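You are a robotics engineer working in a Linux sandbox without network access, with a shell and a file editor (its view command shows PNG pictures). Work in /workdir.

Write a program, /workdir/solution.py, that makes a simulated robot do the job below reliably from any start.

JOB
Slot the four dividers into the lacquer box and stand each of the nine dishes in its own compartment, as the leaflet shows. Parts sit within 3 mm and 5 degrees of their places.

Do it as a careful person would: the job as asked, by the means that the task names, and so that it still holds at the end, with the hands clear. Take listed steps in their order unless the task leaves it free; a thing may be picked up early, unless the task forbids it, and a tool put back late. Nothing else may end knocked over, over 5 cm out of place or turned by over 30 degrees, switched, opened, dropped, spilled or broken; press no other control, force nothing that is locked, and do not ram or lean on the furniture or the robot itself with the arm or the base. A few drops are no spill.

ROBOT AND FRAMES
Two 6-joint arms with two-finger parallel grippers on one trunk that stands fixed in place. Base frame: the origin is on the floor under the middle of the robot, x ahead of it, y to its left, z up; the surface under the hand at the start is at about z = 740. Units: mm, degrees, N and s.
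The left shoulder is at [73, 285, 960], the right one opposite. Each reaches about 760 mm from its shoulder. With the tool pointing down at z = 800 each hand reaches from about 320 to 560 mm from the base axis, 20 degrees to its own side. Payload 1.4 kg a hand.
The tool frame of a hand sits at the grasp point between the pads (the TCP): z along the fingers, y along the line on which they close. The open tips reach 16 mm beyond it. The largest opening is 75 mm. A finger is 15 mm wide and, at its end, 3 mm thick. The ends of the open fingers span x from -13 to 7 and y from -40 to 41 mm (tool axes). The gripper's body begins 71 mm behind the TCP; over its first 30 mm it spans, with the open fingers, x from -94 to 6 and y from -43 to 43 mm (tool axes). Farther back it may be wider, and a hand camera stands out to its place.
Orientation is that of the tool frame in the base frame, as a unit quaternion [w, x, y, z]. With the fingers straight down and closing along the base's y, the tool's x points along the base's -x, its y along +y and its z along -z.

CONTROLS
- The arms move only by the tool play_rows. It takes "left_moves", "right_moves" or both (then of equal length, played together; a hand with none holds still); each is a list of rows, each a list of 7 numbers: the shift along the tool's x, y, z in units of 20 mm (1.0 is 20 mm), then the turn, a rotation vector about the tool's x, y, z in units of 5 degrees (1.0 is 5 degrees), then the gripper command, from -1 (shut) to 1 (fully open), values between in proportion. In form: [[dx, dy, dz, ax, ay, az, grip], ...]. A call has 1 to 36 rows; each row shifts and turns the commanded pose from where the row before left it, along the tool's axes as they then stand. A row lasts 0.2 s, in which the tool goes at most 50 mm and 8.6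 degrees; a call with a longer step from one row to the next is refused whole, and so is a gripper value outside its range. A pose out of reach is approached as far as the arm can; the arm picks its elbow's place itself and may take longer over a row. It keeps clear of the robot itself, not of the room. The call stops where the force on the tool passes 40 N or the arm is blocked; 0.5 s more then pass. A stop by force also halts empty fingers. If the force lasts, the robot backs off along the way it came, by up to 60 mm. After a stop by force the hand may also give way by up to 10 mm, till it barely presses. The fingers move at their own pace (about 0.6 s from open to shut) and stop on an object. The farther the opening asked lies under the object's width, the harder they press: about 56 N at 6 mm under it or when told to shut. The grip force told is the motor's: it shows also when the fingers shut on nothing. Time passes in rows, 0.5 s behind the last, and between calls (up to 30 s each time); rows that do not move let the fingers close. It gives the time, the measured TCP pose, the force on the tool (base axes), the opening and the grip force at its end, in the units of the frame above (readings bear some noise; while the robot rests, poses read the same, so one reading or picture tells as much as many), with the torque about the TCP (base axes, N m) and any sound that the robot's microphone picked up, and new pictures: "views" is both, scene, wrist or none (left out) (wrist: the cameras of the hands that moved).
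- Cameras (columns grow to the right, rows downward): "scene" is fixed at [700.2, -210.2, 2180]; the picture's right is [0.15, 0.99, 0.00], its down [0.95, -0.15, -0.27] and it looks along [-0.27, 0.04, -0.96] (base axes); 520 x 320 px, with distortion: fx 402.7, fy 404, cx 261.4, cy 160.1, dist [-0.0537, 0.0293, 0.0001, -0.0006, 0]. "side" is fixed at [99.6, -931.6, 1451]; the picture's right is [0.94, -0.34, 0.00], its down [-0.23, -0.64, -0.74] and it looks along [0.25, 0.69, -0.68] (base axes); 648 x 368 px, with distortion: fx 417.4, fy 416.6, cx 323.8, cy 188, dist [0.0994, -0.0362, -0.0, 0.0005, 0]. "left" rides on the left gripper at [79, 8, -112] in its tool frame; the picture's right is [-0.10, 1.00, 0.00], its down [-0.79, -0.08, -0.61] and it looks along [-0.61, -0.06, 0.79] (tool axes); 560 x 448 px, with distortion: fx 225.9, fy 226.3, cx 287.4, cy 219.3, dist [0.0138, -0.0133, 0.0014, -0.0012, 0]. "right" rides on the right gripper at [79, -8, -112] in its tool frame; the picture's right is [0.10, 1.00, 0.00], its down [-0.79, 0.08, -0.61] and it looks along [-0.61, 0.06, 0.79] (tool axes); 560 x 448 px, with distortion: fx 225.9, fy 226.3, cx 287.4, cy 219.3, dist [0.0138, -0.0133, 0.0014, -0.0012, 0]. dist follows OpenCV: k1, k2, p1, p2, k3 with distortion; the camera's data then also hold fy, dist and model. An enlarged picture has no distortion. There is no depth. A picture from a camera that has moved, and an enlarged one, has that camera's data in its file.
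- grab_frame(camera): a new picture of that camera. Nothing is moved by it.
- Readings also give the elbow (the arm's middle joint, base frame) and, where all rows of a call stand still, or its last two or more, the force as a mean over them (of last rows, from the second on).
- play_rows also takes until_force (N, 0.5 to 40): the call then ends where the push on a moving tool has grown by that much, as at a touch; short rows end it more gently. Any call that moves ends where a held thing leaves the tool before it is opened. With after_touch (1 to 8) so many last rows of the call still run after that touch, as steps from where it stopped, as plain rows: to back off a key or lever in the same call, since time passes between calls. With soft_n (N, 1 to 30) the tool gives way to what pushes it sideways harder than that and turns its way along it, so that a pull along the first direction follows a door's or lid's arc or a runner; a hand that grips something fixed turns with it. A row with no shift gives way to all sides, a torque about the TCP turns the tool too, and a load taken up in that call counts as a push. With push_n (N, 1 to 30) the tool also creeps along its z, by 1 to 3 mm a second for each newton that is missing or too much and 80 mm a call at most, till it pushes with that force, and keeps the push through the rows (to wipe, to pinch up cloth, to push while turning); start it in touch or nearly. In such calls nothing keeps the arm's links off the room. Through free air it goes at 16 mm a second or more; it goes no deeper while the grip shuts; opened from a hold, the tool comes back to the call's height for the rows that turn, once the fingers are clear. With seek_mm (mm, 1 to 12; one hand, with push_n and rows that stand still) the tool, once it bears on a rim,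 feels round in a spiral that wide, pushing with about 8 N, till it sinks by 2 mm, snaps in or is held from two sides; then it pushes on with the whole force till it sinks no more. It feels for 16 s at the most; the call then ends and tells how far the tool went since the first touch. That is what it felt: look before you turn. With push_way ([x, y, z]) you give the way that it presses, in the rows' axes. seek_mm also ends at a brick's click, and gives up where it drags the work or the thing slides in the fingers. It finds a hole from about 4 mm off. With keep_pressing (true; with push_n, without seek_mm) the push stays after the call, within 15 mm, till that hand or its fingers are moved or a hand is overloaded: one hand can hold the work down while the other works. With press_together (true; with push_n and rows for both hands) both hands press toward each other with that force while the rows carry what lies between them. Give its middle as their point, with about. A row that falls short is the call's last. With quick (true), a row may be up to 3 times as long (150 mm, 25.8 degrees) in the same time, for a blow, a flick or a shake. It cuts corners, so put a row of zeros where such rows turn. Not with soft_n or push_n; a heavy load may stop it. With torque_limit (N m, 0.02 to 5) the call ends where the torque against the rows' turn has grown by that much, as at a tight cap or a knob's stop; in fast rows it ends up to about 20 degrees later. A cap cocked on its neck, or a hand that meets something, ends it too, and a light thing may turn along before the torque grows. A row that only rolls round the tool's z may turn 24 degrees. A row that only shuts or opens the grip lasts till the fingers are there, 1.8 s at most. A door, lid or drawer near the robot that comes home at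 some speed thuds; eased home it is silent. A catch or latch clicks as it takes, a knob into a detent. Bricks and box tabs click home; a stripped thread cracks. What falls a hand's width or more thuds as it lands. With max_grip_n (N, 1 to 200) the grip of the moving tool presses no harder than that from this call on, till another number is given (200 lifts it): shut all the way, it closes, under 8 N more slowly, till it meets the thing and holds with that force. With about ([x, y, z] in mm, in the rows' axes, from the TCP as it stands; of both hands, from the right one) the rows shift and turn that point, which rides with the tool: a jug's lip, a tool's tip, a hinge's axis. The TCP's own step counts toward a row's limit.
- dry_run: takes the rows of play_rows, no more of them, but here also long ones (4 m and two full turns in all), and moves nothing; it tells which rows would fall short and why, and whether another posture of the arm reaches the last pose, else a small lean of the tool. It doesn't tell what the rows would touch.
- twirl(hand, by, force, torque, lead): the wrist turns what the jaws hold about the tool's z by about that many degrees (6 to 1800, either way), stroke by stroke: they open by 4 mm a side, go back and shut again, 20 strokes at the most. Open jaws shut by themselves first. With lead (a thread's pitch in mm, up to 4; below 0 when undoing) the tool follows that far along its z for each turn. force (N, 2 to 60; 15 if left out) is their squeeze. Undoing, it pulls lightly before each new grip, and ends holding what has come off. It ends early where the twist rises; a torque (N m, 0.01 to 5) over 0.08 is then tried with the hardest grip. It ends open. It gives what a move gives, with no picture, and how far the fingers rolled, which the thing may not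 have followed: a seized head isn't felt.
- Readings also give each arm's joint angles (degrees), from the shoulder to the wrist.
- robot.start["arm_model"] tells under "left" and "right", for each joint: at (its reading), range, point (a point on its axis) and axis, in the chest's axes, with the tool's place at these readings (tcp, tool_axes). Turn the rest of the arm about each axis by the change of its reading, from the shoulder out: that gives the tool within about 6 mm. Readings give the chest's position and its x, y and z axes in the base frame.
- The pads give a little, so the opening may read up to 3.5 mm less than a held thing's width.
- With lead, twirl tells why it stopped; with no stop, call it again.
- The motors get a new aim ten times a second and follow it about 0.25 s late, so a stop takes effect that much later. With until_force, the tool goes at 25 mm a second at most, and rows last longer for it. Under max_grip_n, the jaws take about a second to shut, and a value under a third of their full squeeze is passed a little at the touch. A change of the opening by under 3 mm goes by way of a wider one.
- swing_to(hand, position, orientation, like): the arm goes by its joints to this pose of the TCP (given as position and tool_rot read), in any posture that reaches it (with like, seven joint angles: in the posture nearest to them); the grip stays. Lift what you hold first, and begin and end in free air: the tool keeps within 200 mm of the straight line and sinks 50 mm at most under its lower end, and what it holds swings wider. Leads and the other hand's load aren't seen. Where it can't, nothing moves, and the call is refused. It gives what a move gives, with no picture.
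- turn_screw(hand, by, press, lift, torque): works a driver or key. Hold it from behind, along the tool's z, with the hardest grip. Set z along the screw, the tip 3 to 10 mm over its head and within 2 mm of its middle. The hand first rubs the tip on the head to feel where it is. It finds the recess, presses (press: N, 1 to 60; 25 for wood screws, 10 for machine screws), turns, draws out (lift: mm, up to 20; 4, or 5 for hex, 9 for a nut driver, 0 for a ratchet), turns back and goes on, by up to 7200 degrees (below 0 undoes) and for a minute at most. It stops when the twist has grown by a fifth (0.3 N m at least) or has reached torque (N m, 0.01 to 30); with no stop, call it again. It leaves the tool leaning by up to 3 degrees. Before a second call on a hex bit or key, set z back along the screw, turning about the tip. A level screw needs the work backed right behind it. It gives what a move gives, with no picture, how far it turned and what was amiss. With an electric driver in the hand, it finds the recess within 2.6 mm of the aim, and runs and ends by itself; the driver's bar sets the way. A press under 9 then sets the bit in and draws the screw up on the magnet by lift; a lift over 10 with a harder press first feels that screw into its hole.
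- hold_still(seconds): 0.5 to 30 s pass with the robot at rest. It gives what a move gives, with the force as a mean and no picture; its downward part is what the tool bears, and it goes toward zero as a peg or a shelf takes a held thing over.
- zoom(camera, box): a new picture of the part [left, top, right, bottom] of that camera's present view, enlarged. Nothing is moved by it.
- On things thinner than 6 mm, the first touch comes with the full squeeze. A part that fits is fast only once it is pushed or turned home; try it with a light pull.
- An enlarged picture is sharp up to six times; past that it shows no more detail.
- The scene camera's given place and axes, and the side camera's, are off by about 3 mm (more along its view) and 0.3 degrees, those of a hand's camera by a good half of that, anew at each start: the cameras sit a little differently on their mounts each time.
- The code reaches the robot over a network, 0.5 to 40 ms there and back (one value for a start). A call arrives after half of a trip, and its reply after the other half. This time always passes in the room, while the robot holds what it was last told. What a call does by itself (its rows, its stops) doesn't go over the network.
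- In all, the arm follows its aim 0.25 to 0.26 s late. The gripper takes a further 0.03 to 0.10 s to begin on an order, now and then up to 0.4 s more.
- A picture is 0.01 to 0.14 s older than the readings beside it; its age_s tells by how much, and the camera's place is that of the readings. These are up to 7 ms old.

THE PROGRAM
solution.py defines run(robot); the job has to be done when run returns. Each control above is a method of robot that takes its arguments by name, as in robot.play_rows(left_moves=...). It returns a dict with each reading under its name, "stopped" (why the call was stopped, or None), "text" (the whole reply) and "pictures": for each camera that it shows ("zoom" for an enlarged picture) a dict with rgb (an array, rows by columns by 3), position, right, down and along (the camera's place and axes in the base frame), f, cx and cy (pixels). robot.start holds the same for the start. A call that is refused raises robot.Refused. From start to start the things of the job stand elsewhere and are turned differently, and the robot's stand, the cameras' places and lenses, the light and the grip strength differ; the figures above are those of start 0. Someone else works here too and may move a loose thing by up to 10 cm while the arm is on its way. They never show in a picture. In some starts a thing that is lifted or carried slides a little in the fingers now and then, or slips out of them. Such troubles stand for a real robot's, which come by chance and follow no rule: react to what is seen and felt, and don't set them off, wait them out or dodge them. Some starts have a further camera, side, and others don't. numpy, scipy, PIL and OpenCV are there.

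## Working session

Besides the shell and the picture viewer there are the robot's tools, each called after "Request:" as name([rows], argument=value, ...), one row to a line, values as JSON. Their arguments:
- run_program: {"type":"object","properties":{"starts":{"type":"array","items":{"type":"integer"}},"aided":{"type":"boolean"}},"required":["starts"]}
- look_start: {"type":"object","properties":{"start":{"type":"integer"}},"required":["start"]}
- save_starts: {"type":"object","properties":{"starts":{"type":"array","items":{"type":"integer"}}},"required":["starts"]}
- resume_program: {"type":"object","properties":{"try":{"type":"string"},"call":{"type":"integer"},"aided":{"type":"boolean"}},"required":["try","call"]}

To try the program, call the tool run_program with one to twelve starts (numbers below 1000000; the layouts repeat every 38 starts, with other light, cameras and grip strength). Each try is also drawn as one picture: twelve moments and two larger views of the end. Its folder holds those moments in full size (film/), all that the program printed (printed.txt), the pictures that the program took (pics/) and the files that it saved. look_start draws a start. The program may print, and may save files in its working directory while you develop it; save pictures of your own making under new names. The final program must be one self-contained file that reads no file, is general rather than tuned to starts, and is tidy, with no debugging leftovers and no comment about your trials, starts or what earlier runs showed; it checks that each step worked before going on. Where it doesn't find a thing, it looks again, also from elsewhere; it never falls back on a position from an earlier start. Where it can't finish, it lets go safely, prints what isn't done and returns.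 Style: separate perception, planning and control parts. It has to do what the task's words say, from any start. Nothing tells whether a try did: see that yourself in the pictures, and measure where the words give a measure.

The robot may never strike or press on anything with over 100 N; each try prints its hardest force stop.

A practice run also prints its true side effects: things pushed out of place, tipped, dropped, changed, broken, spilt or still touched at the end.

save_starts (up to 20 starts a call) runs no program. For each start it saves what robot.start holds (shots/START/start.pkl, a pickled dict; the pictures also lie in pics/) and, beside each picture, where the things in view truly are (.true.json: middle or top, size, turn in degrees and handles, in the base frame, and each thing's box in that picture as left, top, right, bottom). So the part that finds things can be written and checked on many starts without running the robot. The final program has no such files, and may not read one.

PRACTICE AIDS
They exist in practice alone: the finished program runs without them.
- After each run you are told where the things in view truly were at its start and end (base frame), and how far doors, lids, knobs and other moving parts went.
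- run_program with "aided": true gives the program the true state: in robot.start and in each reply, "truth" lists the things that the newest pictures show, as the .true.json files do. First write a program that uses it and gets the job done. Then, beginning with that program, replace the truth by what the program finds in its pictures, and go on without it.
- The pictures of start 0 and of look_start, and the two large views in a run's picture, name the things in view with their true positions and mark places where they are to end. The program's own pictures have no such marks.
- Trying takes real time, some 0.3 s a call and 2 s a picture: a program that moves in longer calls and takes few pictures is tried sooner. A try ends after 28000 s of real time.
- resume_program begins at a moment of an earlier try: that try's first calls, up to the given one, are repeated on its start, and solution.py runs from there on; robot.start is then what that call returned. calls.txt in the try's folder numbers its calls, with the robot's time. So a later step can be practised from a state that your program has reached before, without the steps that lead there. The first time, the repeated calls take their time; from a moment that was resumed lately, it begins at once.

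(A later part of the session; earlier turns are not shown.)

```bash
cd /workdir; cat src/p6_job.py
```

```text
# ======================================================================================================
# Control: the job
# ======================================================================================================

BAR_GRIP, DISH_GRIP = 45.0, 30.0
ENTRY_GAPS = (2.0, 3.6, 1.0)    # how far from the wall a divider's end is let down, try by try
WALL_PULL = -4.0                # a divider's end is drawn this far past the wall, so that it stays against it
WELL_PLACED = 2.0               # a dish that is farther than this from its place is set again
MOST_IDLE_STEPS = 40            # so many steps in a row may pass with no further part in its place


def first_found(what, sightings):
    for found in sightings:
        if found is not None:
            return found
    raise Trouble(f"the {what} is nowhere to be seen")


class Job:
    def __init__(self, robot):
        self.robot, self.layout = robot, Layout()
        self.arms = {side: Arm(robot, side) for side in ("right", "left")}
        self.models = {side: arm.model for side, arm in self.arms.items()}
        self.arm = self.arms["right"]       # the one at work; the other is parked
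        self.load, self.calibrated = None, False
        self.bar_rest = None                # where a divider can be stood on the tray again
        self.bar_astray = False             # whether one may have fallen over
        self.unchecked = None               # the slot that a divider was brought to, until it has been looked at
        self.unsure = set()                 # dishes that may have fallen over
        self.fetched = []                   # the dishes that a hand has gone for, once for each time
        self.reached_for = set()            # dishes that the fingers have gone down to
        self.allowances = {}                # how far off to aim a dish that has missed its place before
        self.perch = None                   # the posture in free air from which the hand has gone down to work

    # ---- Getting about

    def travel(self, joints):
        arm, load = self.arm, self.load
        balls = hand_balls(arm.side, max(arm.width, arm.opening))
        path = route(arm.model, arm.joints, joints, np.concatenate([balls, load.balls()]) if load else balls,
                     self.layout.solids(arm.model), load and load.pose) if np.isfinite(joints).all() else None
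        if path is None:
            raise Trouble(f"the {arm.side} arm has no clear way")
        self.perch = None
        arm.sweep(path)
        self.perch = joints

    def travel_to(self, tool):
        self.travel(self.arm.model.joints(tool))

    def park(self):
        joints = PARKED[self.arm.side].copy()
        if self.load:
            joints[3] = min(joints[3] - np.degrees(np.arcsin(self.load.grasp.tool[0, 2])), JOINT_MAX[3] - 2)
        if np.abs(self.arm.joints - joints).max() > 5:
            self.travel(joints)

    def use(self, side):
        if self.arm.side != side:
            self.park()
            self.arm, self.perch = self.arms[side], None
            self.arm.take_stock()
        return self.arm

    def change_hands(self, load):
        """Go on with the other arm and its load, while this one stays where it is."""
        self.layout.other_hand = self.arm.tool
        (self.arm,) = (arm for arm in self.arms.values() if arm is not self.arm)
        self.load, self.perch = load, None

    def fold_arms(self):
        for side, arm in self.arms.items():
            arm.take_stock()
            folded = np.concatenate([arm.joints[:1], PARKED[side][1:]])
            arm.follow(np.concatenate([glide(arm.model, arm.joints, folded), glide(arm.model, folded, PARKED[side])]))
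        self.arm.take_stock()

    def back_off(self):
        """After a setback, bring the hand into free air and see whether it still holds its part."""
        arm, perch, self.perch = self.arm, self.perch, None
        arm.model.setbacks.append(arm.joints)
        if perch is not None:
            arm.follow(glide(arm.model, arm.joints, perch, pace=0.4))
        try:
            arm.take_stock()
        except self.robot.Refused:
            self.park()
            arm.take_stock()
        if self.load:
            self.load.stopover, self.load.setbacks = None, self.load.setbacks + 1
            if not self.load.fills(arm.width):
                self.carry(None)

    def carry(self, load):
        self.load, self.arm.weight = load, DISH_WEIGHT if load and load.name in CELLS else 0.0

    def take(self, load, force):
        opening = self.arm.opening
        self.arm.grip(0, max_grip_n=force)
        if not load.fills(self.arm.width, squarely=True):
            self.arm.grip(opening)
            raise Trouble(f"the fingers missed the {title(load.name)}")
        self.carry(load)

    def release(self):
        self.arm.grip(self.load.free_width)
        self.carry(None)

    def put_aside(self, anywhere=False):
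        """Stand the held part outside the box if it can be. Pressing it down a little sets it level in the fingers."""
        arm, load, layout = self.arm, self.load, self.layout
        if load.name in CELLS:
            cells = filter(partial(layout.has_room, load.name), (layout.box @ cell for cell in CELLS.values()))
            places = [*layout.rests(load.name, arm.tool, cells=False), *cells]
        else:
            places = [self.bar_rest] + [raised(layout.box @ slot, BAR_TOP) for _, slot in SLOTS if anywhere]
        place, way = self.choose_rest(places)
        goal = place @ inv(load.pose)
        self.travel_to(pose(way) @ goal)
        arm.settle(raised(goal, 6), load.pose, (3, 1.5, 3, 1, 1, 1))
        arm.step(raised(goal, -4), load.pose, pace=0.25)
        self.release()
        self.unchecked = None
        arm.step(pose(way) @ goal)

    def choose_rest(self, places):
        rest = plan_rest(self.arm.model, self.layout, self.load, places)
        if rest is None:
            raise Trouble(f"there is no place within reach for the {title(self.load.name)}")
        return rest

    # ---- Looking

    def table_view(self):
        whole = View(self.robot.grab_frame(camera="scene")["pictures"]["scene"])
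        size = whole.size * 0.35
        corners = [(whole.size - size) * (column, row) for row in (0, 0.5, 1) for column in (0, 0.5, 1)]
        return stitched(whole, [enlarged(self.robot, "scene", corner, size) for corner in corners], 3)

    def views(self):
        """Views of the table: the fixed camera's, then those of the hands from one place after another."""
        self.park()
        view = self.table_view()
        self.layout.leaflet = find_leaflet(view)
        yield self.blanked(view)
        for side in [self.arm.side] if self.load else self.arms:
            for tool in lookouts(self.models[side], self.layout):
                yield self.blanked(self.look_from(side, tool))

    def blanked(self, view):
        """The view without the arms' plate and the leaflet, which may hide a part of a dish."""
        screens = ((self.arm.model.base, PLATE_HULL), (self.layout.leaflet, LEAFLET_HULL))
        view.hidden |= view.covered([apply(frame, hull) for frame, hull in screens if frame is not None], 0)
        return view

    def look_from(self, side, tool):
        arm = self.use(side)
        if not self.load:
            arm.opening = FULL_OPENING
        self.travel_to(tool)
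        return arm.look()

    def survey(self):
        """Look over the table afresh. Only what is in the box is carried over, and only if it is still there."""
        before, views = self.layout, self.views()
        view = next(views)
        box = first_found("box", (find_box(other, before.filled) for other in itertools.chain([view], views)))
        racked, dishes = find_racked_bars(view), find_dishes(view, box)
        racked += [(kind, box @ inv(before.box) @ bar) for kind, bar in before.racked if before.in_box(bar[:3, 3])]
        if self.load:
            dishes.pop(self.load.name, None)
        self.unsure |= {name for name, dish in before.dishes.items()
                        if name not in dishes or distance(dish, dishes[name]) > 12 or tilt_of(dish) > FALLEN}
        placed = {name for name in before.placed & set(dishes) if distance(dishes[name], box @ CELLS[name]) < 3}
        self.unsure -= placed
        standing = [dish for name, dish in dishes.items() if name not in self.unsure]
        spots = find_free_spots(view, [box, *standing, *(bar for _, bar in racked), *before.spots]) + standing
        self.layout = Layout(box, before.leaflet, racked, before.filled, dishes, placed, spots, find_table(view))

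    def sight_box(self, view, guess, doubt, share=0.6):
        """The box as the hand's camera places it."""
        solids = [apply(guess @ inv(self.layout.box) @ frame, DISH_HULL) for frame in self.layout.dishes.values()]
        hidden = view.hidden | view.covered(solids + ([self.load.corners(self.arm.tool)] if self.load else []))
        fit = fit_box(view, self.layout.filled, guess, doubt, self.arm.tool, hidden, share)
        if not fit.holds(share, 40):
            raise Trouble("the hand's camera does not show the box where it was")
        return fit.pose

    def calibrate(self):
        """Learn the arms' errors from views of the box. They count only if the box has stayed in its place."""
        box = self.layout.box
        for side in self.arms:
            arm, misses = self.use(side), 0
            arm.model.forget()
            for tool in calibration_views(arm.model, self.layout):
                self.travel_to(tool)
                try:
                    seen = self.sight_box(arm.look(), box, 4 if arm.model.sightings else 9, 0.68)
                    arm.model.learn(arm.joints, box @ inv(seen) @ arm.tool)
                except Trouble:
                    misses += 1
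                    if misses > 2:
                        raise
        self.survey()
        if np.any(np.abs(twist(box, self.layout.box)) > (2, 2, 2, 1, 1, 0.6)):
            raise Trouble("the box has moved")
        self.calibrated, self.unsure = True, set(CELLS) - set(self.layout.dishes)

    # ---- Dividers

    def sight_bar(self, kind, guess, doubt):
        """A loose divider as the hand's camera places it. One that stands in the box has no room to be far off."""
        view, pivot = self.arm.look(), pose(self.arm.tool[:3, 3], guess[:3, :3])
        if tilt_of(guess) > 45 or self.layout.other_hand is not None:
            ground, doubt, pivot = None, np.maximum(doubt, (0, 0, 1, 6, 1, 1.5)), guess @ BAR_MIDDLE
        elif self.layout.in_box(guess[:3, 3]):
            ground, doubt = "box", np.minimum(doubt, 2)
        else:
            ground = "tray"
        fit = fit_shape(view, partial(bar_outline, kind=kind, ground=ground), guess, doubt, pivot)
        if not (fit.holds(0.5) and (ground != "tray" or bar_ends_there(view, fit.pose, kind, ground))):
            raise Trouble(f"the hand's camera does not show the {title(kind)} where it was")
        return fit.pose

    def sight_held_bar(self, view):
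        """Note how the divider over the box sits in the fingers, where it may have slid or sagged."""
        arm, load = self.arm, self.load
        bar, pads = arm.tool @ between_pads(load.pose, BAR_TOP), apply(arm.tool, 10 * Z)
        close = arm.look_closer(view, [pads, *apply(bar, [(-BAR_HALF - 10, 0, height) for height in (-5, BAR_TOP)])])
        pivot, outline = pose(pads, bar[:3, :3]), partial(bar_outline, kind=load.name, ground="box")
        steepness = unit(apply(inv(bar @ LOW_CORNER), view.pose[:3, 3]))[2]     # end on, a slide does not show
        fits = [fit_shape(close, outline, pivot @ nudge((0, 0, -drop, 0, sag, 0)) @ inv(pivot) @ bar,
                          (slide * steepness, 0.7, slide / 3, 0.2, 2.5, 0.2), pivot)
                for slide, drop, sag in ((0.7, 0, 0), (3, 0, 0), (3, 0, 7), (3, 0, -6), (3, 5, 7), (3, 5, 14))]
        fits = [fit for fit in fits if fit.holds(0.6, 12) and bar_ends_there(close, fit.pose, load.name, "box")]
        if not fits:
            raise Trouble(f"the hand's camera does not show the {title(load.name)} in the fingers")
        best = max(fit.share for fit in fits)
        load.pose = inv(arm.tool) @ next(fit.pose for fit in fits if fit.share > best - max(0.04, 3 / fit.count))
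        if tilt_of(load.grasp.tool @ load.pose) > 3:
            load.grasp = replace(load.grasp, tool=inv(load.pose))

    def examine_strips(self, kind, view):
        """Look closely where this view may show a fallen divider. Give its pose, or else that of a standing one."""
        layout = self.layout
        strips = [strip for strip in find_strips(view, kind) if layout.on_table(strip[:3, 3], 0)
                  and not any(in_line(strip, layout.box @ slot) for _, slot in layout.filled)]
        for strip in strips[:4]:
            views = [(side, tool) for side in nearest_arms(strip[:3, 3])
                     for tool in side_views(self.models[side], layout, strip)]
            for side, tool in views[:2]:
                bar = fit_fallen_bar(self.look_from(side, tool), kind, strip)
                if bar is not None:
                    return bar
        return next((bar for other, bar in find_racked_bars(view) if other == kind), None)

    def search_bar(self, kind, slot):
        layout, self.bar_astray = self.layout, False
        bar = first_found(title(kind), (self.examine_strips(kind, view) for view in self.views()))
        layout.racked = [(other, frame) for other, frame in layout.racked if other != kind or not in_line(frame, bar)]
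        if tilt_of(bar) > 45:
            self.fetch_fallen_bar(kind, bar)
        else:
            layout.racked.append((kind, bar))
            self.fetch_bar(kind, slot)

    def fetch_fallen_bar(self, kind, bar):
        """Take a divider by its edges, with the fingertips lightly on what it lies on."""
        move, self.bar_astray = plan_fallen_bar(self.models, self.layout, lying_flat(bar)), True
        if move is None:
            raise Trouble(f"the fallen {title(kind)} is not within reach")
        arm, hold, focus = self.use(move.side), move.grasp.tool, pose(16 * Z)
        arm.opening = EDGE_OPENING
        self.travel_to(pose(move.pick.way) @ lying_flat(bar) @ hold)
        bar = lying_flat(self.sight_bar(kind, bar, (3, 3, 2, 6, 1, 1)))
        arm.settle(raised(bar @ hold, 14), focus, (3, 1, 3, 2, 2, 1))
        arm.step(raised(bar @ hold, -6), focus, pace=0.25)
        self.take(Load(kind, inv(hold), move.grasp), BAR_GRIP)
        self.bar_rest = bar if self.bar_rest is None else self.bar_rest
        arm.step(pose(move.pick.way) @ bar @ hold)

    def hand_over(self, slot):
        """Hold a divider that was taken by its edges upright, and let the other hand take it by its faces."""
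        giver, load, layout = self.arm, self.load, self.layout
        (taker,) = (arm for arm in self.arms.values() if arm is not giver)
        plan = plan_handover(giver.model, taker.model, layout, load, slot)
< truncated lines 287-391 >
...= apply(inv(box @ slot) @ arm.tool @ load.pose, [-X * BAR_HALF, X * BAR_HALF])
            entered = ends[:, 2].max() < 14
        if not entered:
            arm.step(at(-8, 1.5), corner, slack, pace=0.25)
        return entered

    def inspect_bar(self, kind):
        """Look from the side whether a divider has gone right down. If not, note where it stands."""
        layout, slot, outline = self.layout, self.unchecked, partial(bar_outline, kind=kind, ground="box")
        for tool in side_views(self.arm.model, layout, layout.box @ slot)[:3]:
            view = self.look_from(self.arm.side, tool)
            box = self.sight_box(view, layout.box, 4)
            home = fit_shape(view, outline, box @ slot, (0.5, 0.3, 0.4, 0.5, 0.1, 0.1))
            high = best_fit(view, outline, [box @ slot @ stand for stand in HIGH_STANDS], (3, 2, 3, 2, 1.5, 1))
            if home.holds(max(0.45, high.share - 0.3)):
                layout.filled.append((kind, slot))
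                break
            if high.holds(0.55):
                layout.racked.append((kind, layout.box @ inv(box) @ high.pose))
                break
        else:
            self.bar_astray = True
            raise Trouble(f"the {title(kind)} is not to be seen in its slot")
        self.unchecked = None

    def deliver_bar(self, slot):
        layout, kind = self.layout, self.load.name
        rest = plan_rest(self.arm.model, layout, self.load, [layout.box @ slot])
        if rest:
            place, way = rest
            self.unchecked = inv(layout.box) @ place
            if any(self.insert_bar(self.unchecked, way, gap) for gap in ENTRY_GAPS[self.load.setbacks % 4:]):
                self.release()
                self.arm.step(pose(way) @ self.arm.tool)
                return
        self.arm.model.setbacks.append(self.arm.joints)
        self.put_aside()
        raise Trouble(f"the {title(kind)} does not go into its slot")

    # ---- Dishes

    def sight_dish(self, view, name, guess, doubt):
        """A dish in line with the fingers, as the hand's camera places it. The doubt's y runs from pad to pad."""
        layout, tool = self.layout, self.arm.tool
        centre, fallen = apply(guess, DISH_MIDDLE), tilt_of(guess) > FALLEN
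        in_the_way = [apply(self.arm.model.base, PLATE_HULL)]
        in_the_way += [apply(frame, DISH_HULL) for other, frame in layout.dishes.items()
                       if other != name and distance(frame, view.pose) < distance(guess, view.pose)]
        if fallen and layout.in_box(centre):
            toward = level_pose((*centre[:2], TABLE_Z), bearing(view.pose[:3, 3] - centre))
            in_the_way.append(apply(toward, cuboid((32, -50, 0), (36, 50, BOX_TOP))))
        sunk = layout.in_box(centre) and guess[2, 3] < TABLE_Z + BOX_TOP - 5 and not fallen
        pivot = level_pose(centre, bearing(tool[:3, 1]) - 90)
        fit = fit_dish(view, guess, doubt, pivot, view.covered(in_the_way, 1), sunk)
        if not fit.holds(0.5):
            raise Trouble(f"the hand's camera does not show the {title(name)} where it was")
        return fit.pose

    def examine(self, name, view):
        """Look closely at each place where this view may show the dish, and give its pose if it is there."""
        layout, standing = self.layout, find_dishes(view, self.layout.box)
        others = [apply(layout.dishes[other], DISH_MIDDLE) for other in set(layout.dishes) - self.unsure - {name}]
        expected = [apply(dishes[name], DISH_MIDDLE) for dishes in (standing, layout.dishes) if name in dishes]
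        points = []
        for point in expected + find_glaze(view, name):
            if layout.on_table(point, 35) and all(np.linalg.norm(point - other) > 35 for other in others + points):
                points.append(point)
        for point in points[:4]:
            floor = TABLE_Z + BOX_FLOOR if layout.in_box(point) else TRAY_Z - 2
            for side, tool in close_views(self.models, layout, point)[:2]:
                dish = fit_stray_dish(self.look_from(side, tool), name, point, floor)
                if dish is not None and all(np.linalg.norm(apply(dish, DISH_MIDDLE) - other) > 25 for other in others):
                    return dish
        return None

    def search_dish(self, name):
        self.unsure.discard(name)
        self.layout.dishes[name] = first_found(title(name), (self.examine(name, view) for view in self.views()))

    def dish_step(self):
        """A dish that may have fallen is looked for first. One astray in the box or far off goes before the rest."""
        layout = self.layout
        if self.unsure:
            return partial(self.search_dish, min(self.unsure))

        def rank(name):
            return self.fetched.count(name) // 8, not layout.in_box(layout.dishes[name][:3, 3]), not layout.is_far(name)

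        for name in sorted((name for name in CELLS if name in layout.dishes and name not in layout.placed), key=rank):
            move = plan_dish(self.models, layout, name)
            if move is None or move.cost > 13:
                move = plan_dish(self.models, layout, name, layout.rests(name, layout.dishes[name])[:45])
            if move is None and tilt_of(layout.dishes[name]) > 45:
                move = plan_turning(self.models, layout, name)
            if layout.is_far(name) and (move is None or name in self.reached_for):
                move = plan_rake(self.models, layout, name) or move
            if move:
                return partial(self.fetch_dish if move.stroke is None else self.rake_dish, name, move)
        self.unsure = set(CELLS) - layout.placed
        raise Trouble("no dish is to be seen within reach")

    def rake_dish(self, name, move):
        """Draw a dish nearer with the last divider. Putting that back is then the next step."""
        layout, dish = self.layout, self.layout.dishes[name]
        kind, self.unchecked = layout.filled.pop()
        layout.racked.append((kind, layout.box @ self.unchecked))
        self.fetched.append(name)
        self.take_bar(-1, move)
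        arm, tools, tip = self.arm, move.stroke @ inv(self.load.pose), self.load.pose @ inv(LOW_CORNER)
        self.travel_to(raised(tools[0], 60))
        self.unsure.add(name)
        aside, seen = move.stroke[0, :3, 1], self.sight_dish(arm.look(), name, dish, (6, 6, 4, 1, 1, 1))
        tools = pose(aside * (aside @ (seen - dish)[:3, 3])) @ tools
        arm.step(tools[0], tip, (4, 3, 3, 2, 1, 1), pace=0.3)
        if arm.miss(tools[0], tip)[2] > 10:
            raise Trouble(f"the {title(kind)} does not come down beside the {title(name)}")
        postures = arm.model.joints(tools)
        arm.follow(np.concatenate([np.linspace(start, end, 6)[1:] for start, end in zip(postures, postures[1:])]))
        layout.dishes[name] = move.stopover
        self.reached_for.discard(name)
        arm.step(tools[-2], pace=0.25)
        arm.step(raised(tools[-2], 60))

    def fetch_dish(self, name, move):
        arm, layout = self.use(move.side), self.layout
        dish, hold, way = layout.dishes[name], move.pick.spin @ move.grasp.tool, pose(move.pick.way)
        focus, fallen = pose(8 * Z, move.grasp.tool[:3, :3].T), tilt_of(dish) > FALLEN
        slack = (1.2, 2, 1.5, 1.2, 1.2, 3) if move.grasp.short else (2.5, 2, 2.5, 1.2, 2, 3)

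        def sight(doubt=2, askew=0.6):
            nonlocal dish
            dish = self.sight_dish(arm.look(), name, dish, (doubt, doubt, 0.7 * doubt, askew, askew, askew))
            return arm.model.stretched(upright(dish) @ hold, min(move.grasp.short, 6))

        self.fetched.append(name)
        arm.opening = DISH_OPENING
        self.travel_to(way @ upright(dish) @ hold)
        self.unsure.add(name)
        goal = sight(2.5, 2) if fallen else sight(6)
        if np.isinf(strain(arm.model, upright(dish) @ hold)):
            layout.dishes[name] = raised(dish, (layout.dishes[name] - dish)[2, 3])
            self.unsure.discard(name)
            return
        wary = layout.is_far(name) and name not in self.reached_for
        self.reached_for.add(name)
        arm.settle(pose(0.6 * move.pick.way) @ goal, focus, (5, 2, 7, 2, 3, 3))
        arm.settle(goal, focus, slack)
        if not (fallen or layout.screened(arm.model, goal, goal[:3, 3])):
            goal = arm.align(sight, focus, slack)
        if wary and np.linalg.norm(arm.miss(goal, focus)[:3]) > 4.5:
            raise Trouble(f"the fingers do not get far enough round the {title(name)}")
        self.take(Load(name, between_pads(inv(arm.tool) @ dish, DISH_RIM), move.grasp, move.stopover), DISH_GRIP)
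        del layout.dishes[name]
        arm.step(way @ goal)
        if not self.load.fills(arm.width):
            raise Trouble(f"the {title(name)} has not come up with the fingers")

    def deliver_dish(self, name):
        """Put the dish where it was meant to go, or else on the nearest free place that the hand can reach.

        If it has turned in the fingers on the way, the hand comes anew with a lean that makes up for that.
        """
        arm, layout, load, planned = self.arm, self.layout, self.load, self.load.grasp
        wanted = layout.box @ CELLS[name] if load.stopover is None else load.stopover
        place, way = self.choose_rest(filter(partial(layout.has_room, name), (wanted, *layout.rests(name, wanted))))
        self.travel_to(pose(way) @ place @ planned.tool)
        view = arm.look()
        load.pose = find_held_dish(view, arm.tool, load.pose)
        load.grasp = plan_righting(arm.model, layout, load, place)
        if load.grasp is planned:
            self.stand_dish(view, place, way)
            self.unsure.discard(name)
            if np.hypot(*(inv(layout.box @ CELLS[name]) @ layout.dishes[name])[:2, 3]) < WELL_PLACED:
                layout.placed.add(name)

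    def stand_dish(self, view, place, way):
        """Lower the dish, steering by the box if it goes in there, let go, and note where it has come to stand."""
        arm, load, held, box = self.arm, self.load, self.load.pose, self.layout.box
        target, in_box = inv(box) @ place, self.layout.in_box(place[:3, 3])
        allowance = self.allowances.get(load.name, np.zeros(3))

        def at(height):
            rotation = (box @ target @ load.grasp.tool)[:3, :3]
            askew = np.degrees(np.cross(rotation @ load.pose[:3, 2], box[:3, 2]))
            rotation = turn(askew * min(1, 4 / (np.linalg.norm(askew) + 1e-9))) @ rotation
            tilt = np.radians(min(tilt_of(rotation @ load.pose[:3, :3]), 90))
            base = apply(load.pose, Z * DISH_TOP / 2 * (1 - np.cos(tilt)))
            dip = ((base - apply(load.pose, np.concatenate([DISH_BASE, DISH_WALL]))) @ rotation[2]).max()
            return pose(apply(box @ target, allowance + Z * (height + dip)) - rotation @ base, rotation)

        def sight(height, doubt=1.5, slip=(0.2, 0.01, 1, 0.01, 0.3, 0.01), view=None):
            nonlocal box
            view = view or arm.look()
            load.pose = inv(arm.tool) @ self.sight_dish(view, load.name, arm.tool @ held, slip)
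            box = self.sight_box(view, box, doubt) if in_box else box
            return at(height)

        goal = sight(0, 4, (0.5, 0.2, 3, 0.2, 3, 0.01), view)
        arm.settle(pose(0.7 * way) @ goal, load.pose, (3, 3, 3, 1.5, 1.5, 3))
        held = load.pose
        arm.settle(at(7), load.pose, (2, 2, 3, 1.5, 1.5, 4))
        if in_box:
            arm.align(partial(sight, 2), load.pose, (1.2, 1.2, 2, 2, 2, 6), looks=4)
        else:
            arm.step(at(-4), load.pose, (1, 1, 1, 2.5, 2.5, 5), pace=0.25)
        dish = upright(arm.tool @ load.pose)
        self.release()
        self.layout.dishes[load.name] = place
        arm.step(pose(way) @ arm.tool)
        view = arm.look()
        if in_box:
            box = self.sight_box(view, box, 2)
            dish = self.sight_dish(view, load.name, box @ target, (2.5, 2.5, 0.1, 0.3, 0.3, 0.01))
            self.allowances[load.name] = np.clip(allowance - 0.3 * (inv(box @ target) @ dish)[:3, 3], -1.5, 1.5)
        else:
            dish = self.sight_dish(view, load.name, dish, (3, 3, 3, 2, 2, 0.01))
        self.layout.dishes[load.name] = self.layout.box @ inv(box) @ dish

    # ---- The order of the work

    def next_step(self):
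        """What the leaflet asks for next, or None when all is in."""
        layout = self.layout
        if not self.calibrated:
            return self.calibrate
        if len(layout.filled) < len(SLOTS):
            kind, slot = SLOTS[len(layout.filled)]
            if self.load:
                return partial(self.hand_over if self.load.grasp.edgewise else self.deliver_bar, slot)
            loose = [other for other, _ in layout.racked].count(kind)
            if self.unchecked is not None and loose < self.undone().count(title(kind)) and not self.bar_astray:
                return partial(self.inspect_bar, kind)
            return partial(self.fetch_bar if loose and not self.bar_astray else self.search_bar, kind, slot)
        if self.load:
            return partial(self.deliver_dish, self.load.name) if self.load.setbacks % 4 < 3 else self.put_aside
        return self.dish_step() if self.undone() else None

    def undone(self):
        return ([title(kind) for kind, _ in SLOTS[len(self.layout.filled):]]
                + [title(name) for name in CELLS if name not in self.layout.placed])

    def work(self):
        """Go through the steps until a fresh look over the table finds nothing left, or nothing gets on any more."""
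        fewest, idle, upset, looked = np.inf, 0, False, False
        while idle < MOST_IDLE_STEPS and (self.undone() or not looked):
            idle += 1
            if len(self.undone()) < fewest:
                idle, fewest = 0, len(self.undone())
                for model in self.models.values():
                    model.setbacks.clear()
            try:
                if upset:
                    self.back_off()
                step = None if upset or self.layout.box is None else self.next_step()
                (step or self.survey)()
                upset, looked = False, step is None
            except (Trouble, self.robot.Refused) as trouble:
                print(f"Setback: {trouble}")
                upset = True

    def finish(self):
        """Put down whatever is still in the hand and draw the arm back."""
        if self.undone():
            self.back_off()
        if self.load:
            self.put_aside(anywhere=True)
        self.park()

    def persist(self, step, tries=3):
        for _ in range(tries):
            try:
                step()
                return True
            except (Trouble, self.robot.Refused) as trouble:
                print(f"Setback: {trouble}")
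        return False


def run(robot):
    job = Job(robot)
    if job.persist(job.fold_arms):
        job.work()
        job.persist(job.finish)
    undone = ", ".join(job.undone())
    print(f"Not in place: {undone}" if undone else "All dividers and dishes are in their places.")
```

```bash
cd /workdir; sed -n 280,398p src/p6_job.py
```

```text
        arm.step(pose(move.pick.way) @ bar @ hold)

    def hand_over(self, slot):
        """Hold a divider that was taken by its edges upright, and let the other hand take it by its faces."""
        giver, load, layout = self.arm, self.load, self.layout
        (taker,) = (arm for arm in self.arms.values() if arm is not giver)
        plan = plan_handover(giver.model, taker.model, layout, load, slot)
        if plan is None:
            raise Trouble(f"the {taker.side} hand cannot take the {title(load.name)} over")
        self.travel_to(plan[0])
        layout.racked.append((load.name, giver.tool @ load.pose))
        self.change_hands(None)
        try:
            taker.take_stock()
            self.take_bar(-1, plan[1])
        except (Trouble, self.robot.Refused):
            self.persist(self.back_off)
            self.persist(self.park)
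            raise
        finally:
            taken = self.load
            self.change_hands(load)
        for step in (self.release, partial(giver.step, giver.tool @ pose(-50 * Z)), self.park):
            self.persist(step)
        self.change_hands(taken)
        layout.other_hand = None

    def fetch_bar(self, kind, slot):
        layout, self.bar_astray = self.layout, True
        choice = [index for index, (other, _) in enumerate(layout.racked) if other == kind]
        choice = [index for index in choice if layout.in_box(layout.racked[index][1][:3, 3])] or choice
        moves = {index: plan_bar(self.models, layout, index, slot) for index in choice}
        index = min(filter(moves.get, moves), key=lambda index: moves[index].cost, default=None)
        if index is None:
            raise Trouble(f"no {title(kind)} is within reach")
        self.take_bar(index, moves[index])

    def take_bar(self, index, move):
        """Go down on a standing divider and lift it, unless the other hand holds it.

        While one is in its slot, the box tells where it is.
        """
        arm, layout, hold = self.use(move.side), self.layout, move.grasp.tool
        kind, bar = layout.racked[index][0], layout.racked[index][1] @ move.pick.spin
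        focus, slack = pose(rotation=hold[:3, :3].T), (2.5, 1.5, 2, 1, 0.7, 0.6)
        seat = inv(layout.box) @ bar
        seated = any(distance(seat, slot) < 1 for _, slot in SLOTS)

        def sight(doubt=(2, 2, 0.05, 0.01, 0.01, 0.4)):
            nonlocal bar
            if seated:
                bar = self.sight_box(arm.look(), bar @ inv(seat), doubt[0]) @ seat
            else:
                bar = self.sight_bar(kind, bar, doubt)
            return bar @ hold

        for tool in [] if seated else side_views(arm.model, layout, bar)[:1]:
            arm.opening = FULL_OPENING
            self.travel_to(tool)
            sight((7, 7, 3, 0.1, 0.3, 1))
        arm.opening = BAR_OPENING
        self.travel_to(pose(move.pick.way) @ bar @ hold)
        goal = sight((3, 3, 0.05, 0.01, 0.01, 0.6))
        arm.settle(pose(0.4 * move.pick.way) @ goal, focus, (3, 3, 3, 1, 1, 1))
        arm.settle(goal, focus, slack)
        goal = arm.align(sight, focus, slack)
        self.take(Load(kind, between_pads(inv(arm.tool) @ bar, BAR_TOP), move.grasp), BAR_GRIP)
        del layout.racked[index]
        self.bar_astray = False
        if layout.other_hand is not None:
            return
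        if self.bar_rest is None or not layout.in_box(bar[:3, 3]) and distance(bar, self.bar_rest) > 15:
            self.bar_rest = layout.beside(bar)
        arm.step(raised(arm.tool, 14), self.load.pose, (1, 1, 2, 1, 0.5, 0.5), pace=0.25)
        if seated:
            sight()
            self.load.pose = self.load.pose @ pose(X * (inv(arm.tool @ self.load.pose) @ bar)[0, 3])
        arm.step(pose(move.pick.way) @ goal)
        self.travel_to(carrying_pose(arm.model, layout, self.load, arm.tool))

    def insert_bar(self, slot, way, gap):
        """Dip the end under the camera into its slot, draw it to the wall, then let the far end feel its way in."""
        arm, load, box = self.arm, self.load, self.layout.box

        def at(depth, gap, aside=0.0, slope=BAR_SLOPE, swing=0.0):
            return box @ slot @ entry_pose(depth, gap, aside, slope, swing) @ inv(load.pose)

        def sight(depth, gap):
            nonlocal box
            box = self.sight_box(arm.look(), box, 1.5)
            return at(depth, gap)

        above = pose(way) @ box @ slot @ showing_pose(load.grasp)
        self.travel_to(carrying_pose(arm.model, self.layout, load, above))
        self.travel_to(above)
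        view = arm.look()
        self.sight_held_bar(view)
        box, corner = self.sight_box(view, box, 4), load.pose @ LOW_CORNER
        arm.settle(at(-7, gap), corner, (1.5, 1.5, 2, 0.6, 0.5, 0.5))
        arm.align(partial(sight, -4, gap), corner, (0.9, 0.9, 2.2, 1.3, 0.8, 0.35))
        arm.step(at(5, gap - 0.5), corner, (0.5, 0.5, 1.5, 2, 1.2, 0.3), pace=0.15)
        slack = (0.5, 0.5, 1, 1.5, 1, 0.15)
        arm.feel_along([at(5 + 0.4 * row, max(WALL_PULL, -1.5 * row), aside)
                        for row, aside in enumerate((0, 0, 0, 1.5, 2.5, 0, -1.5, -2.5, 0, 0))], corner, slack)
        short, aside, high = arm.miss(sight(8, 0), corner)[:3]
        entered = abs(short) < 3 and abs(aside) < 2 and high < 4
        if entered:
            arm.feel_along([at(10 + row, WALL_PULL, swing=swing)
                            for row, swing in enumerate((0, 0, 0, 0, 0, 0.4, 0.8, 0, -0.4, -0.8, 0))], corner, slack)
            arm.feel_along([at(21, -1, slope=slope) for slope in np.linspace(BAR_SLOPE, -0.3, 7)], corner, slack)
            sight(0, 0)
            ends = apply(inv(box @ slot) @ arm.tool @ load.pose, [-X * BAR_HALF, X * BAR_HALF])
            entered = ends[:, 2].max() < 14
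        if not entered:
            arm.step(at(-8, 1.5), corner, slack, pace=0.25)
        return entered

    def inspect_bar(self, kind):
        """Look from the side whether a divider has gone right down. If not, note where it stands."""
```

```bash
cd /workdir; sed -n 1,300p src/p4_plan.py
```

```text
# ======================================================================================================
# Planning: what goes where, how to hold it, and by which way
# ======================================================================================================

# The leaflet's steps, in the box's frame: plain dividers across, black ones over them, then the dishes row by row.
SLOTS = ([("plain", level_pose((x, 0, BOX_FLOOR), 90)) for x in (SLOT_AT, -SLOT_AT)]
         + [("black", level_pose((0, y, BOX_FLOOR), 0)) for y in (-SLOT_AT, SLOT_AT)])
ROWS = (("black bean", "egg roll", "kelp roll"), ("fish cake", "prawn", "chestnut"),
        ("lotus root", "salmon roe", "carrot"))
CELLS = {name: pose((2 * SLOT_AT * (1 - row), 2 * SLOT_AT * (1 - column), BOX_FLOOR))
         for row, names in enumerate(ROWS) for column, name in enumerate(names)}

PARKED = {"left": np.array([55.0, -10, 115, 75, 0, 0]), "right": np.array([-100.0, -10, 115, 75, 0, 0])}
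# Views of the box for calibration: ahead of its middle, aside, above the table, turned, and least lean.
CALIBRATION_VIEWS = ((-20, 0, 165, 0, 5), (0, 20, 140, 50, 5), (0, -20, 130, -50, 5), (-10, 0, 90, 0, -5),
                     (50, 0, 90, 0, 30), (-30, 50, 85, 30, 0), (-30, -50, 85, -30, 0), (-70, 0, 90, 0, 15))
# Views over the table: how far outward the arm swings, how far it reaches, and how far outward the hand is turned.
LOOKOUTS = ((10, 520, 50), (0, 460, -40), (-10, 280, -10), (-20, 340, 60), (20, 520, -20), (30, 340, 70),
            (-40, 400, -80), (10, 580, 10))
# Views of a single dish: how far beyond it the fingers hang, and how the hand is turned.
CLOSE_VIEWS = ((0, 0), (20, 50), (20, -50), (60, 85), (60, -85), (100, 85), (100, -85),
               (-50, 0), (-100, 0), (-160, 0), (-220, 0))
HALF_TURN, LOW_CORNER = level_pose((0, 0, 0), 180), pose(-X * BAR_HALF)
BAR_OPENING, BAR_RELEASE, EDGE_OPENING, DISH_OPENING = 26.0, 14.0, 34.0, 63.0
HAND_ROOM = (((-35, -22, -55), (20, 22, 20)), ((-100, -48, -300), (100, 48, -50)))    # what one hand leaves the other
SURE_REACH = 705.0              # beyond this, only a look from near by tells whether the fingertips get to a dish
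RAKE_RUN_UP = 14.0              # a divider that is to draw a dish nearer comes down so far beside it
BAR_SLOPE = 3.0                 # a divider goes in with the end under the camera lower by this angle


def title(name):
    return f"{name} {'dish' if name in CELLS else 'divider'}"


@dataclass
class Layout:
    """Where the things are believed to be."""
    box: np.ndarray = None
    leaflet: np.ndarray = None
    racked: list = field(default_factory=list)      # loose dividers, as (kind, pose)
    filled: list = field(default_factory=list)      # dividers that are in, as (kind, pose in the box's frame)
    dishes: dict = field(default_factory=dict)
    placed: set = field(default_factory=set)        # dishes that were seen to stand in their places
    spots: list = field(default_factory=list)       # where a dish could stand, if nothing else does
    table: np.ndarray = None
    other_hand: np.ndarray = None                   # its pose while both hands are over the table

    def on_table(self, point, margin):
        return np.all((point[:2] > self.table[0] - margin) & (point[:2] < self.table[1] + margin))

    def is_far(self, name):
        return all(np.hypot(*(self.dishes[name][:3, 3] - root)[:2]) > SURE_REACH for root in ARM_ROOT.values())

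    def in_box(self, points, margin=0.0):
        return np.abs(apply(inv(self.box), points)[..., :2]).max(-1) < BOX_OUTER + margin

    def has_room(self, name, place):
        return all(distance(upright(frame), place) > 58 for other, frame in self.dishes.items() if other != name)

    def rests(self, name, near, cells=True):
        """Free places where this dish can be put down for a while, the nearest first."""
        places = [spot for spot in self.spots if not self.in_box(spot[:3, 3], DISH_RADIUS + 10)]
        places += [self.box @ cell for other, cell in CELLS.items() if other != name and cells]
        return sorted(filter(partial(self.has_room, name), places), key=partial(distance, near))

    def beside(self, bar):
        """A place on the tray between the clips of this divider and the next ones, on the side with more room."""
        return max((bar @ pose(side * 25 * Y) for side in (-1, 1)),
                   key=lambda place: min((distance(place, other) for _, other in self.racked), default=0))

    def solids(self, model, without=None):
        """What is in an arm's way."""
        wall = ((BOX_LINER, -BOX_OUTER, 0), (BOX_OUTER, BOX_OUTER, BOX_TOP))
        bar = ((-BAR_HALF, -BAR_SIDE, 0), (BAR_HALF, BAR_SIDE, BAR_TOP))
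        solids = [Solid(np.eye(4), (-2000, -2000, 0), (2000, 2000, TABLE_Z - 2)), Solid(model.base, *ARM_PLATE, 9),
                  Solid(np.eye(4), (-2000, WALL_Y, 0), (2000, 2000, 2000))]
        if self.box is not None:
            solids += [Solid(self.box @ level_pose((0, 0, 0), 90 * quarter), *wall) for quarter in range(4)]
            solids += [Solid(self.box @ frame, *bar) for _, frame in self.filled]
        for _, frame in self.racked:
            solids += [Solid(frame, *bar), Solid(frame, *BAR_CLIP), Solid(frame @ HALF_TURN, *BAR_CLIP)]
        solids += [Solid(frame, (0, 0, 0), (0, 0, DISH_TOP), DISH_RADIUS)
                   for name, frame in self.dishes.items() if name != without]
        if self.other_hand is not None:
            solids += [Solid(self.other_hand, *extent) for extent in HAND_ROOM]
        return solids + self.sheets()

    def sheets(self):
        sheet = ((-6, -LEAFLET_HALF - 3, 0), (15, LEAFLET_HALF + 3, LEAFLET_LENGTH + 10))
        return [] if self.leaflet is None else [Solid(self.leaflet @ pose(rotation=turn(Y * LEAFLET_LEAN)), *sheet)]

    def screened(self, model, tools, points):
        """Whether the arms' plate or the leaflet hides these points, or nearly, from a hand at these poses."""
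        lines = np.linspace(tools[..., :3, :3] @ HAND_CAMERA + tools[..., :3, 3], points, 12)
        screens = [Solid(model.base, *ARM_PLATE), *self.sheets()]
        return np.min([screen.distance(lines) for screen in screens], (0, 1)) < 8


@dataclass
class Solid:
    """A cuboid between two corners, widened sideways by a radius."""
    frame: np.ndarray
    low: tuple
    high: tuple
    radius: float = 0.0

    def distance(self, points):
        local = (points - self.frame[:3, 3]) @ self.frame[:3, :3]
        x, y, up = np.moveaxis(np.maximum(self.low - local, local - self.high), -1, 0)
        out = np.hypot(np.maximum(x, 0), np.maximum(y, 0)) + np.minimum(np.maximum(x, y), 0) - self.radius
        return np.hypot(np.maximum(out, 0), np.maximum(up, 0)) + np.minimum(np.maximum(out, up), 0)


@dataclass
class Grasp:
    tool: np.ndarray        # the tool's pose in the part's frame
    cost: float
    firm: bool = True       # good for a long way and for an exact end
    short: float = 0.0      # by how much the fingers should go farther, if the arm is long enough
    edgewise: bool = False  # across a divider's height


@dataclass
class Station:
    """How a hand stands at one end of a move."""
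    spin: np.ndarray        # how the grasp is turned on the part, as a pose
    way: np.ndarray         # the shift by which it comes and leaves


@dataclass
class Move:
    side: str
    grasp: Grasp
    pick: Station
    cost: float
    stopover: np.ndarray = None     # where a dish is put down to be taken anew
    stroke: np.ndarray = None       # the poses through which a divider goes to draw a dish nearer


@dataclass
class Load:
    """The part in the hand."""
    name: str               # a dish's name or a divider's kind
    pose: np.ndarray        # in the tool's frame
    grasp: Grasp
    stopover: np.ndarray = None
    setbacks: int = 0

    def fills(self, width, squarely=False):
        """Whether fingers that are so far apart can have this part between them."""
        if self.name in CELLS:
            return (45 if squarely else 35) < width < 54
        return 18 < width < 26 if self.grasp.edgewise else 1.2 < width < 7.5

    @property
    def free_width(self):
        return DISH_OPENING - 2 if self.name in CELLS else EDGE_OPENING if self.grasp.edgewise else BAR_RELEASE

    def corners(self, tool):
        return apply(tool @ self.pose, DISH_HULL if self.name in CELLS else BAR_HULL)

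    def balls(self):
        balls = DISH_BALLS if self.name in CELLS else BAR_BALLS
        return np.column_stack([apply(self.pose, balls[:, :3]), balls[:, 3]])


def hand_pose(point, yaw=0.0, lean=0.0, bank=0.0, pad=(0, 0, 0)):
    """The tool's pose that brings the place pad on the fingers to point. A positive lean lowers the camera."""
    rotation = turn(Z * yaw) @ turn(X * bank) @ turn(-Y * lean) @ TOOL_DOWN
    return pose(point - rotation @ np.asarray(pad, float), rotation)


def hand_balls(side, opening):
    """The hand as balls (x, y, z, radius) in the tool's frame, a small margin included."""
    balls = [(*HAND_CAMERA + Y * (8 if side == "left" else -8), 16), (55, 0, -117, 12), (28, 0, -117, 12),
             (-44, -20, -72, 36), (-44, 20, -72, 36), (-44, 0, -120, 38), (-44, 0, -166, 42)]
    balls += [(x, y, z, 5) for x in (-94, -44, 6) for y in (-43, 0, 43) for z in (-62, -100)]
    for z in (16, 8, 0, -10, -20, -32, -45, -57):
        back, thickness = (np.interp(-z, -FINGER[:, 0], FINGER[:, k]) for k in (1, 2))
        balls += [(x, sign * (opening / 2 + y), z, 1.5 - z / 25) for sign in (-1, 1)
                  for x, y in ((back, 0), (back, thickness), ((back + FINGER_FRONT) / 2, thickness),
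                               (FINGER_FRONT, thickness), (FINGER_FRONT, 0))]
    return np.array(balls, float)


# A divider's lower edge, and the same with room for its far end to sag on the way.
EDGE_BALLS = np.array([(x, 0, 3, 5) for x in np.linspace(-BAR_HALF, BAR_HALF, 25)])
BAR_BALLS = np.array([(x, y, min(z, -4 - x / 8), radius) for x, y, z, radius in EDGE_BALLS])
DISH_BALLS = np.array([(*point, 6) for height in (6, 31) for point in circle(12) * 20 + height * Z])


def clearance(tools, balls, solids):
    """The least gap between the balls and the solids, for each tool pose."""
    centres = np.einsum("nij,bj->nbi", tools[:, :3, :3], balls[:, :3]) + tools[:, None, :3, 3]
    gaps = np.full(len(tools), 50.0)
    for solid in solids:
        near = solid.distance(tools[:, :3, 3]) < 230
        gaps[near] = np.minimum(gaps[near], (solid.distance(centres[near]) - balls[:, 3]).min(1))
    return gaps


def strain(model, tools):
    """How awkward the postures for these poses are; infinite for those that the arm cannot hold steadily."""
    joints = model.joints(tools)
    _, _, elbow, pitch, sideways, roll = np.moveaxis(np.abs(joints), -1, 0)
    excess = np.stack([(model.least_elbow + 32 - elbow) / 14, (elbow - 135) / 15, (pitch - 78) / 6,
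                       sideways / 35, (roll - 90) / 20])
    possible = (joints > JOINT_MIN + 2).all(-1) & (joints < JOINT_MAX - 2).all(-1) & (elbow > model.least_elbow)
    unlucky = sum(4 * np.exp(-(((joints - posture) / 15) ** 2).sum(-1)) for posture in model.setbacks)
    return np.where(possible, (np.maximum(excess, 0) ** 2).sum(0) + unlucky, np.inf)


def stations(model, layout, place, grasps, spins, ways, balls, without=None, spin_costs=0.0):
    """For each grasp, the cost of holding a part at this place, and the best way to stand there."""
    tools, solids = place @ spins @ np.array([grasp.tool for grasp in grasps])[:, None], layout.solids(model, without)

    def add_cost(cost, shift, weight):
        open_ = np.isfinite(cost)
        if open_.any():
            cost[open_] += weight * strain(model, pose(shift) @ tools[open_])
            open_ = np.isfinite(cost)
            gaps = clearance(pose(shift) @ tools[open_], balls, solids)
            cost[open_] += np.where(gaps < 0, np.inf, 2 * weight * np.exp(-np.abs(gaps) / 4))
        return cost

    there = add_cost(np.zeros(tools.shape[:2]) + spin_costs, np.zeros(3), 1.0)
    costs, chosen = np.full(len(grasps), np.inf), [None] * len(grasps)
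    for rank, way in enumerate(ways):
        total = np.where(np.isinf(costs)[:, None], there + 3 * rank, np.inf)
        total = add_cost(add_cost(total, way, 0.2), way / 2, 0.1)
        left = tools[np.isfinite(total)]
        total[np.isfinite(total)] += np.where(layout.screened(model, pose(way) @ left, left[:, :3, 3]), np.inf, 0)
        for index in np.flatnonzero(np.isfinite(total).any(1)):
            costs[index], chosen[index] = total[index].min(), Station(spins[total[index].argmin()], way)
    return costs, chosen


def viewpoint(model, layout, point, yaw, least_lean):
    """An easy and clear pose for looking down from about this point, or None."""
    tools = np.array([hand_pose(point, yaw, lean) for lean in sorted(range(least_lean, 50, 5), key=abs)])
    gaps = clearance(tools, hand_balls(model.side, FULL_OPENING), layout.solids(model))
    easy = (strain(model, tools) < 2) & (gaps > 18)
    return tools[easy.argmax()] if easy.any() else None


def calibration_views(model, layout):
    """Poses for looking at the box, each chosen with the model as it has been learnt by then."""
    frame = level_pose(layout.box[:3, 3], bearing(layout.box[:3, 3] - ARM_ROOT[model.side]))
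    tools = (viewpoint(model, layout, apply(frame, (ahead, aside, height)), yaw_of(frame) + yaw, least_lean)
             for ahead, aside, height, yaw, least_lean in CALIBRATION_VIEWS)
    return (tool for tool in tools if tool is not None)


def lookouts(model, layout):
    """Poses from which the hand's camera covers the table as far as the arm reaches."""
    root, outward = ARM_ROOT[model.side], np.sign(ARM_ROOT[model.side][1])
    tools = [viewpoint(model, layout, apply(level_pose(root, outward * swing), (reach, 0, -60)), outward * yaw, 0)
             for swing, reach, yaw in LOOKOUTS]
    return [tool for tool in tools if tool is not None]


def nearest_arms(point):
    """The sides, first the one whose arm is at the easier distance from this point."""
    return sorted(ARM_ROOT, key=lambda side: abs(np.linalg.norm(point - ARM_ROOT[side]) - 430))


def close_views(models, layout, point):
    """Hands and poses from which a camera sees this point from near by, with nothing in the way."""
    views = []
    for side in nearest_arms(point):
        frame = level_pose(point, bearing(point - ARM_ROOT[side]))
        for ahead, yaw in CLOSE_VIEWS:
            tool = viewpoint(models[side], layout, apply(frame, (ahead, 0, 85)), yaw_of(frame) + yaw, -10)
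            if tool is not None and not layout.screened(models[side], pose(-20 * X) @ tool, point - 20 * X):
                views.append((side, tool))
    return views


def side_views(model, layout, bar):
    """Poses from which the camera sees this divider whole and from the side, where its height shows."""
    inward = np.copysign(1, (inv(bar) @ layout.box)[1, 3])
    tools = [viewpoint(model, layout, apply(bar, (along, inward * aside, height)), yaw_of(bar) - inward * yaw, -10)
             for along, aside, height, yaw in ((-10, 80, 90, 20), (-10, -70, 90, -20), (-30, 85, 80, 0),
                                               (-30, -75, 80, 0), (-50, 50, 80, 0))]
    return [tool for tool in tools if tool is not None]


def showing_pose(grasp):
    """The tool's pose for a divider over its slot, so far inward that its end is seen against the box's floor."""
    camera_beyond_end = -BAR_HALF - apply(grasp.tool, HAND_CAMERA)[0]
    return pose(X * np.clip(16 - 0.45 * camera_beyond_end, 0, 22)) @ grasp.tool


def carrying_pose(model, layout, load, tool):
    """The tool's pose with the divider's far end tipped up, so that it catches on nothing if it sags on the way."""
    corner = tool @ load.pose @ LOW_CORNER
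    tools = corner @ pose(rotation=turn(np.outer((-14, -10, -6), Y))) @ inv(corner) @ tool
    gaps = clearance(tools, hand_balls(model.side, 2 * BAR_SIDE), layout.solids(model))
```

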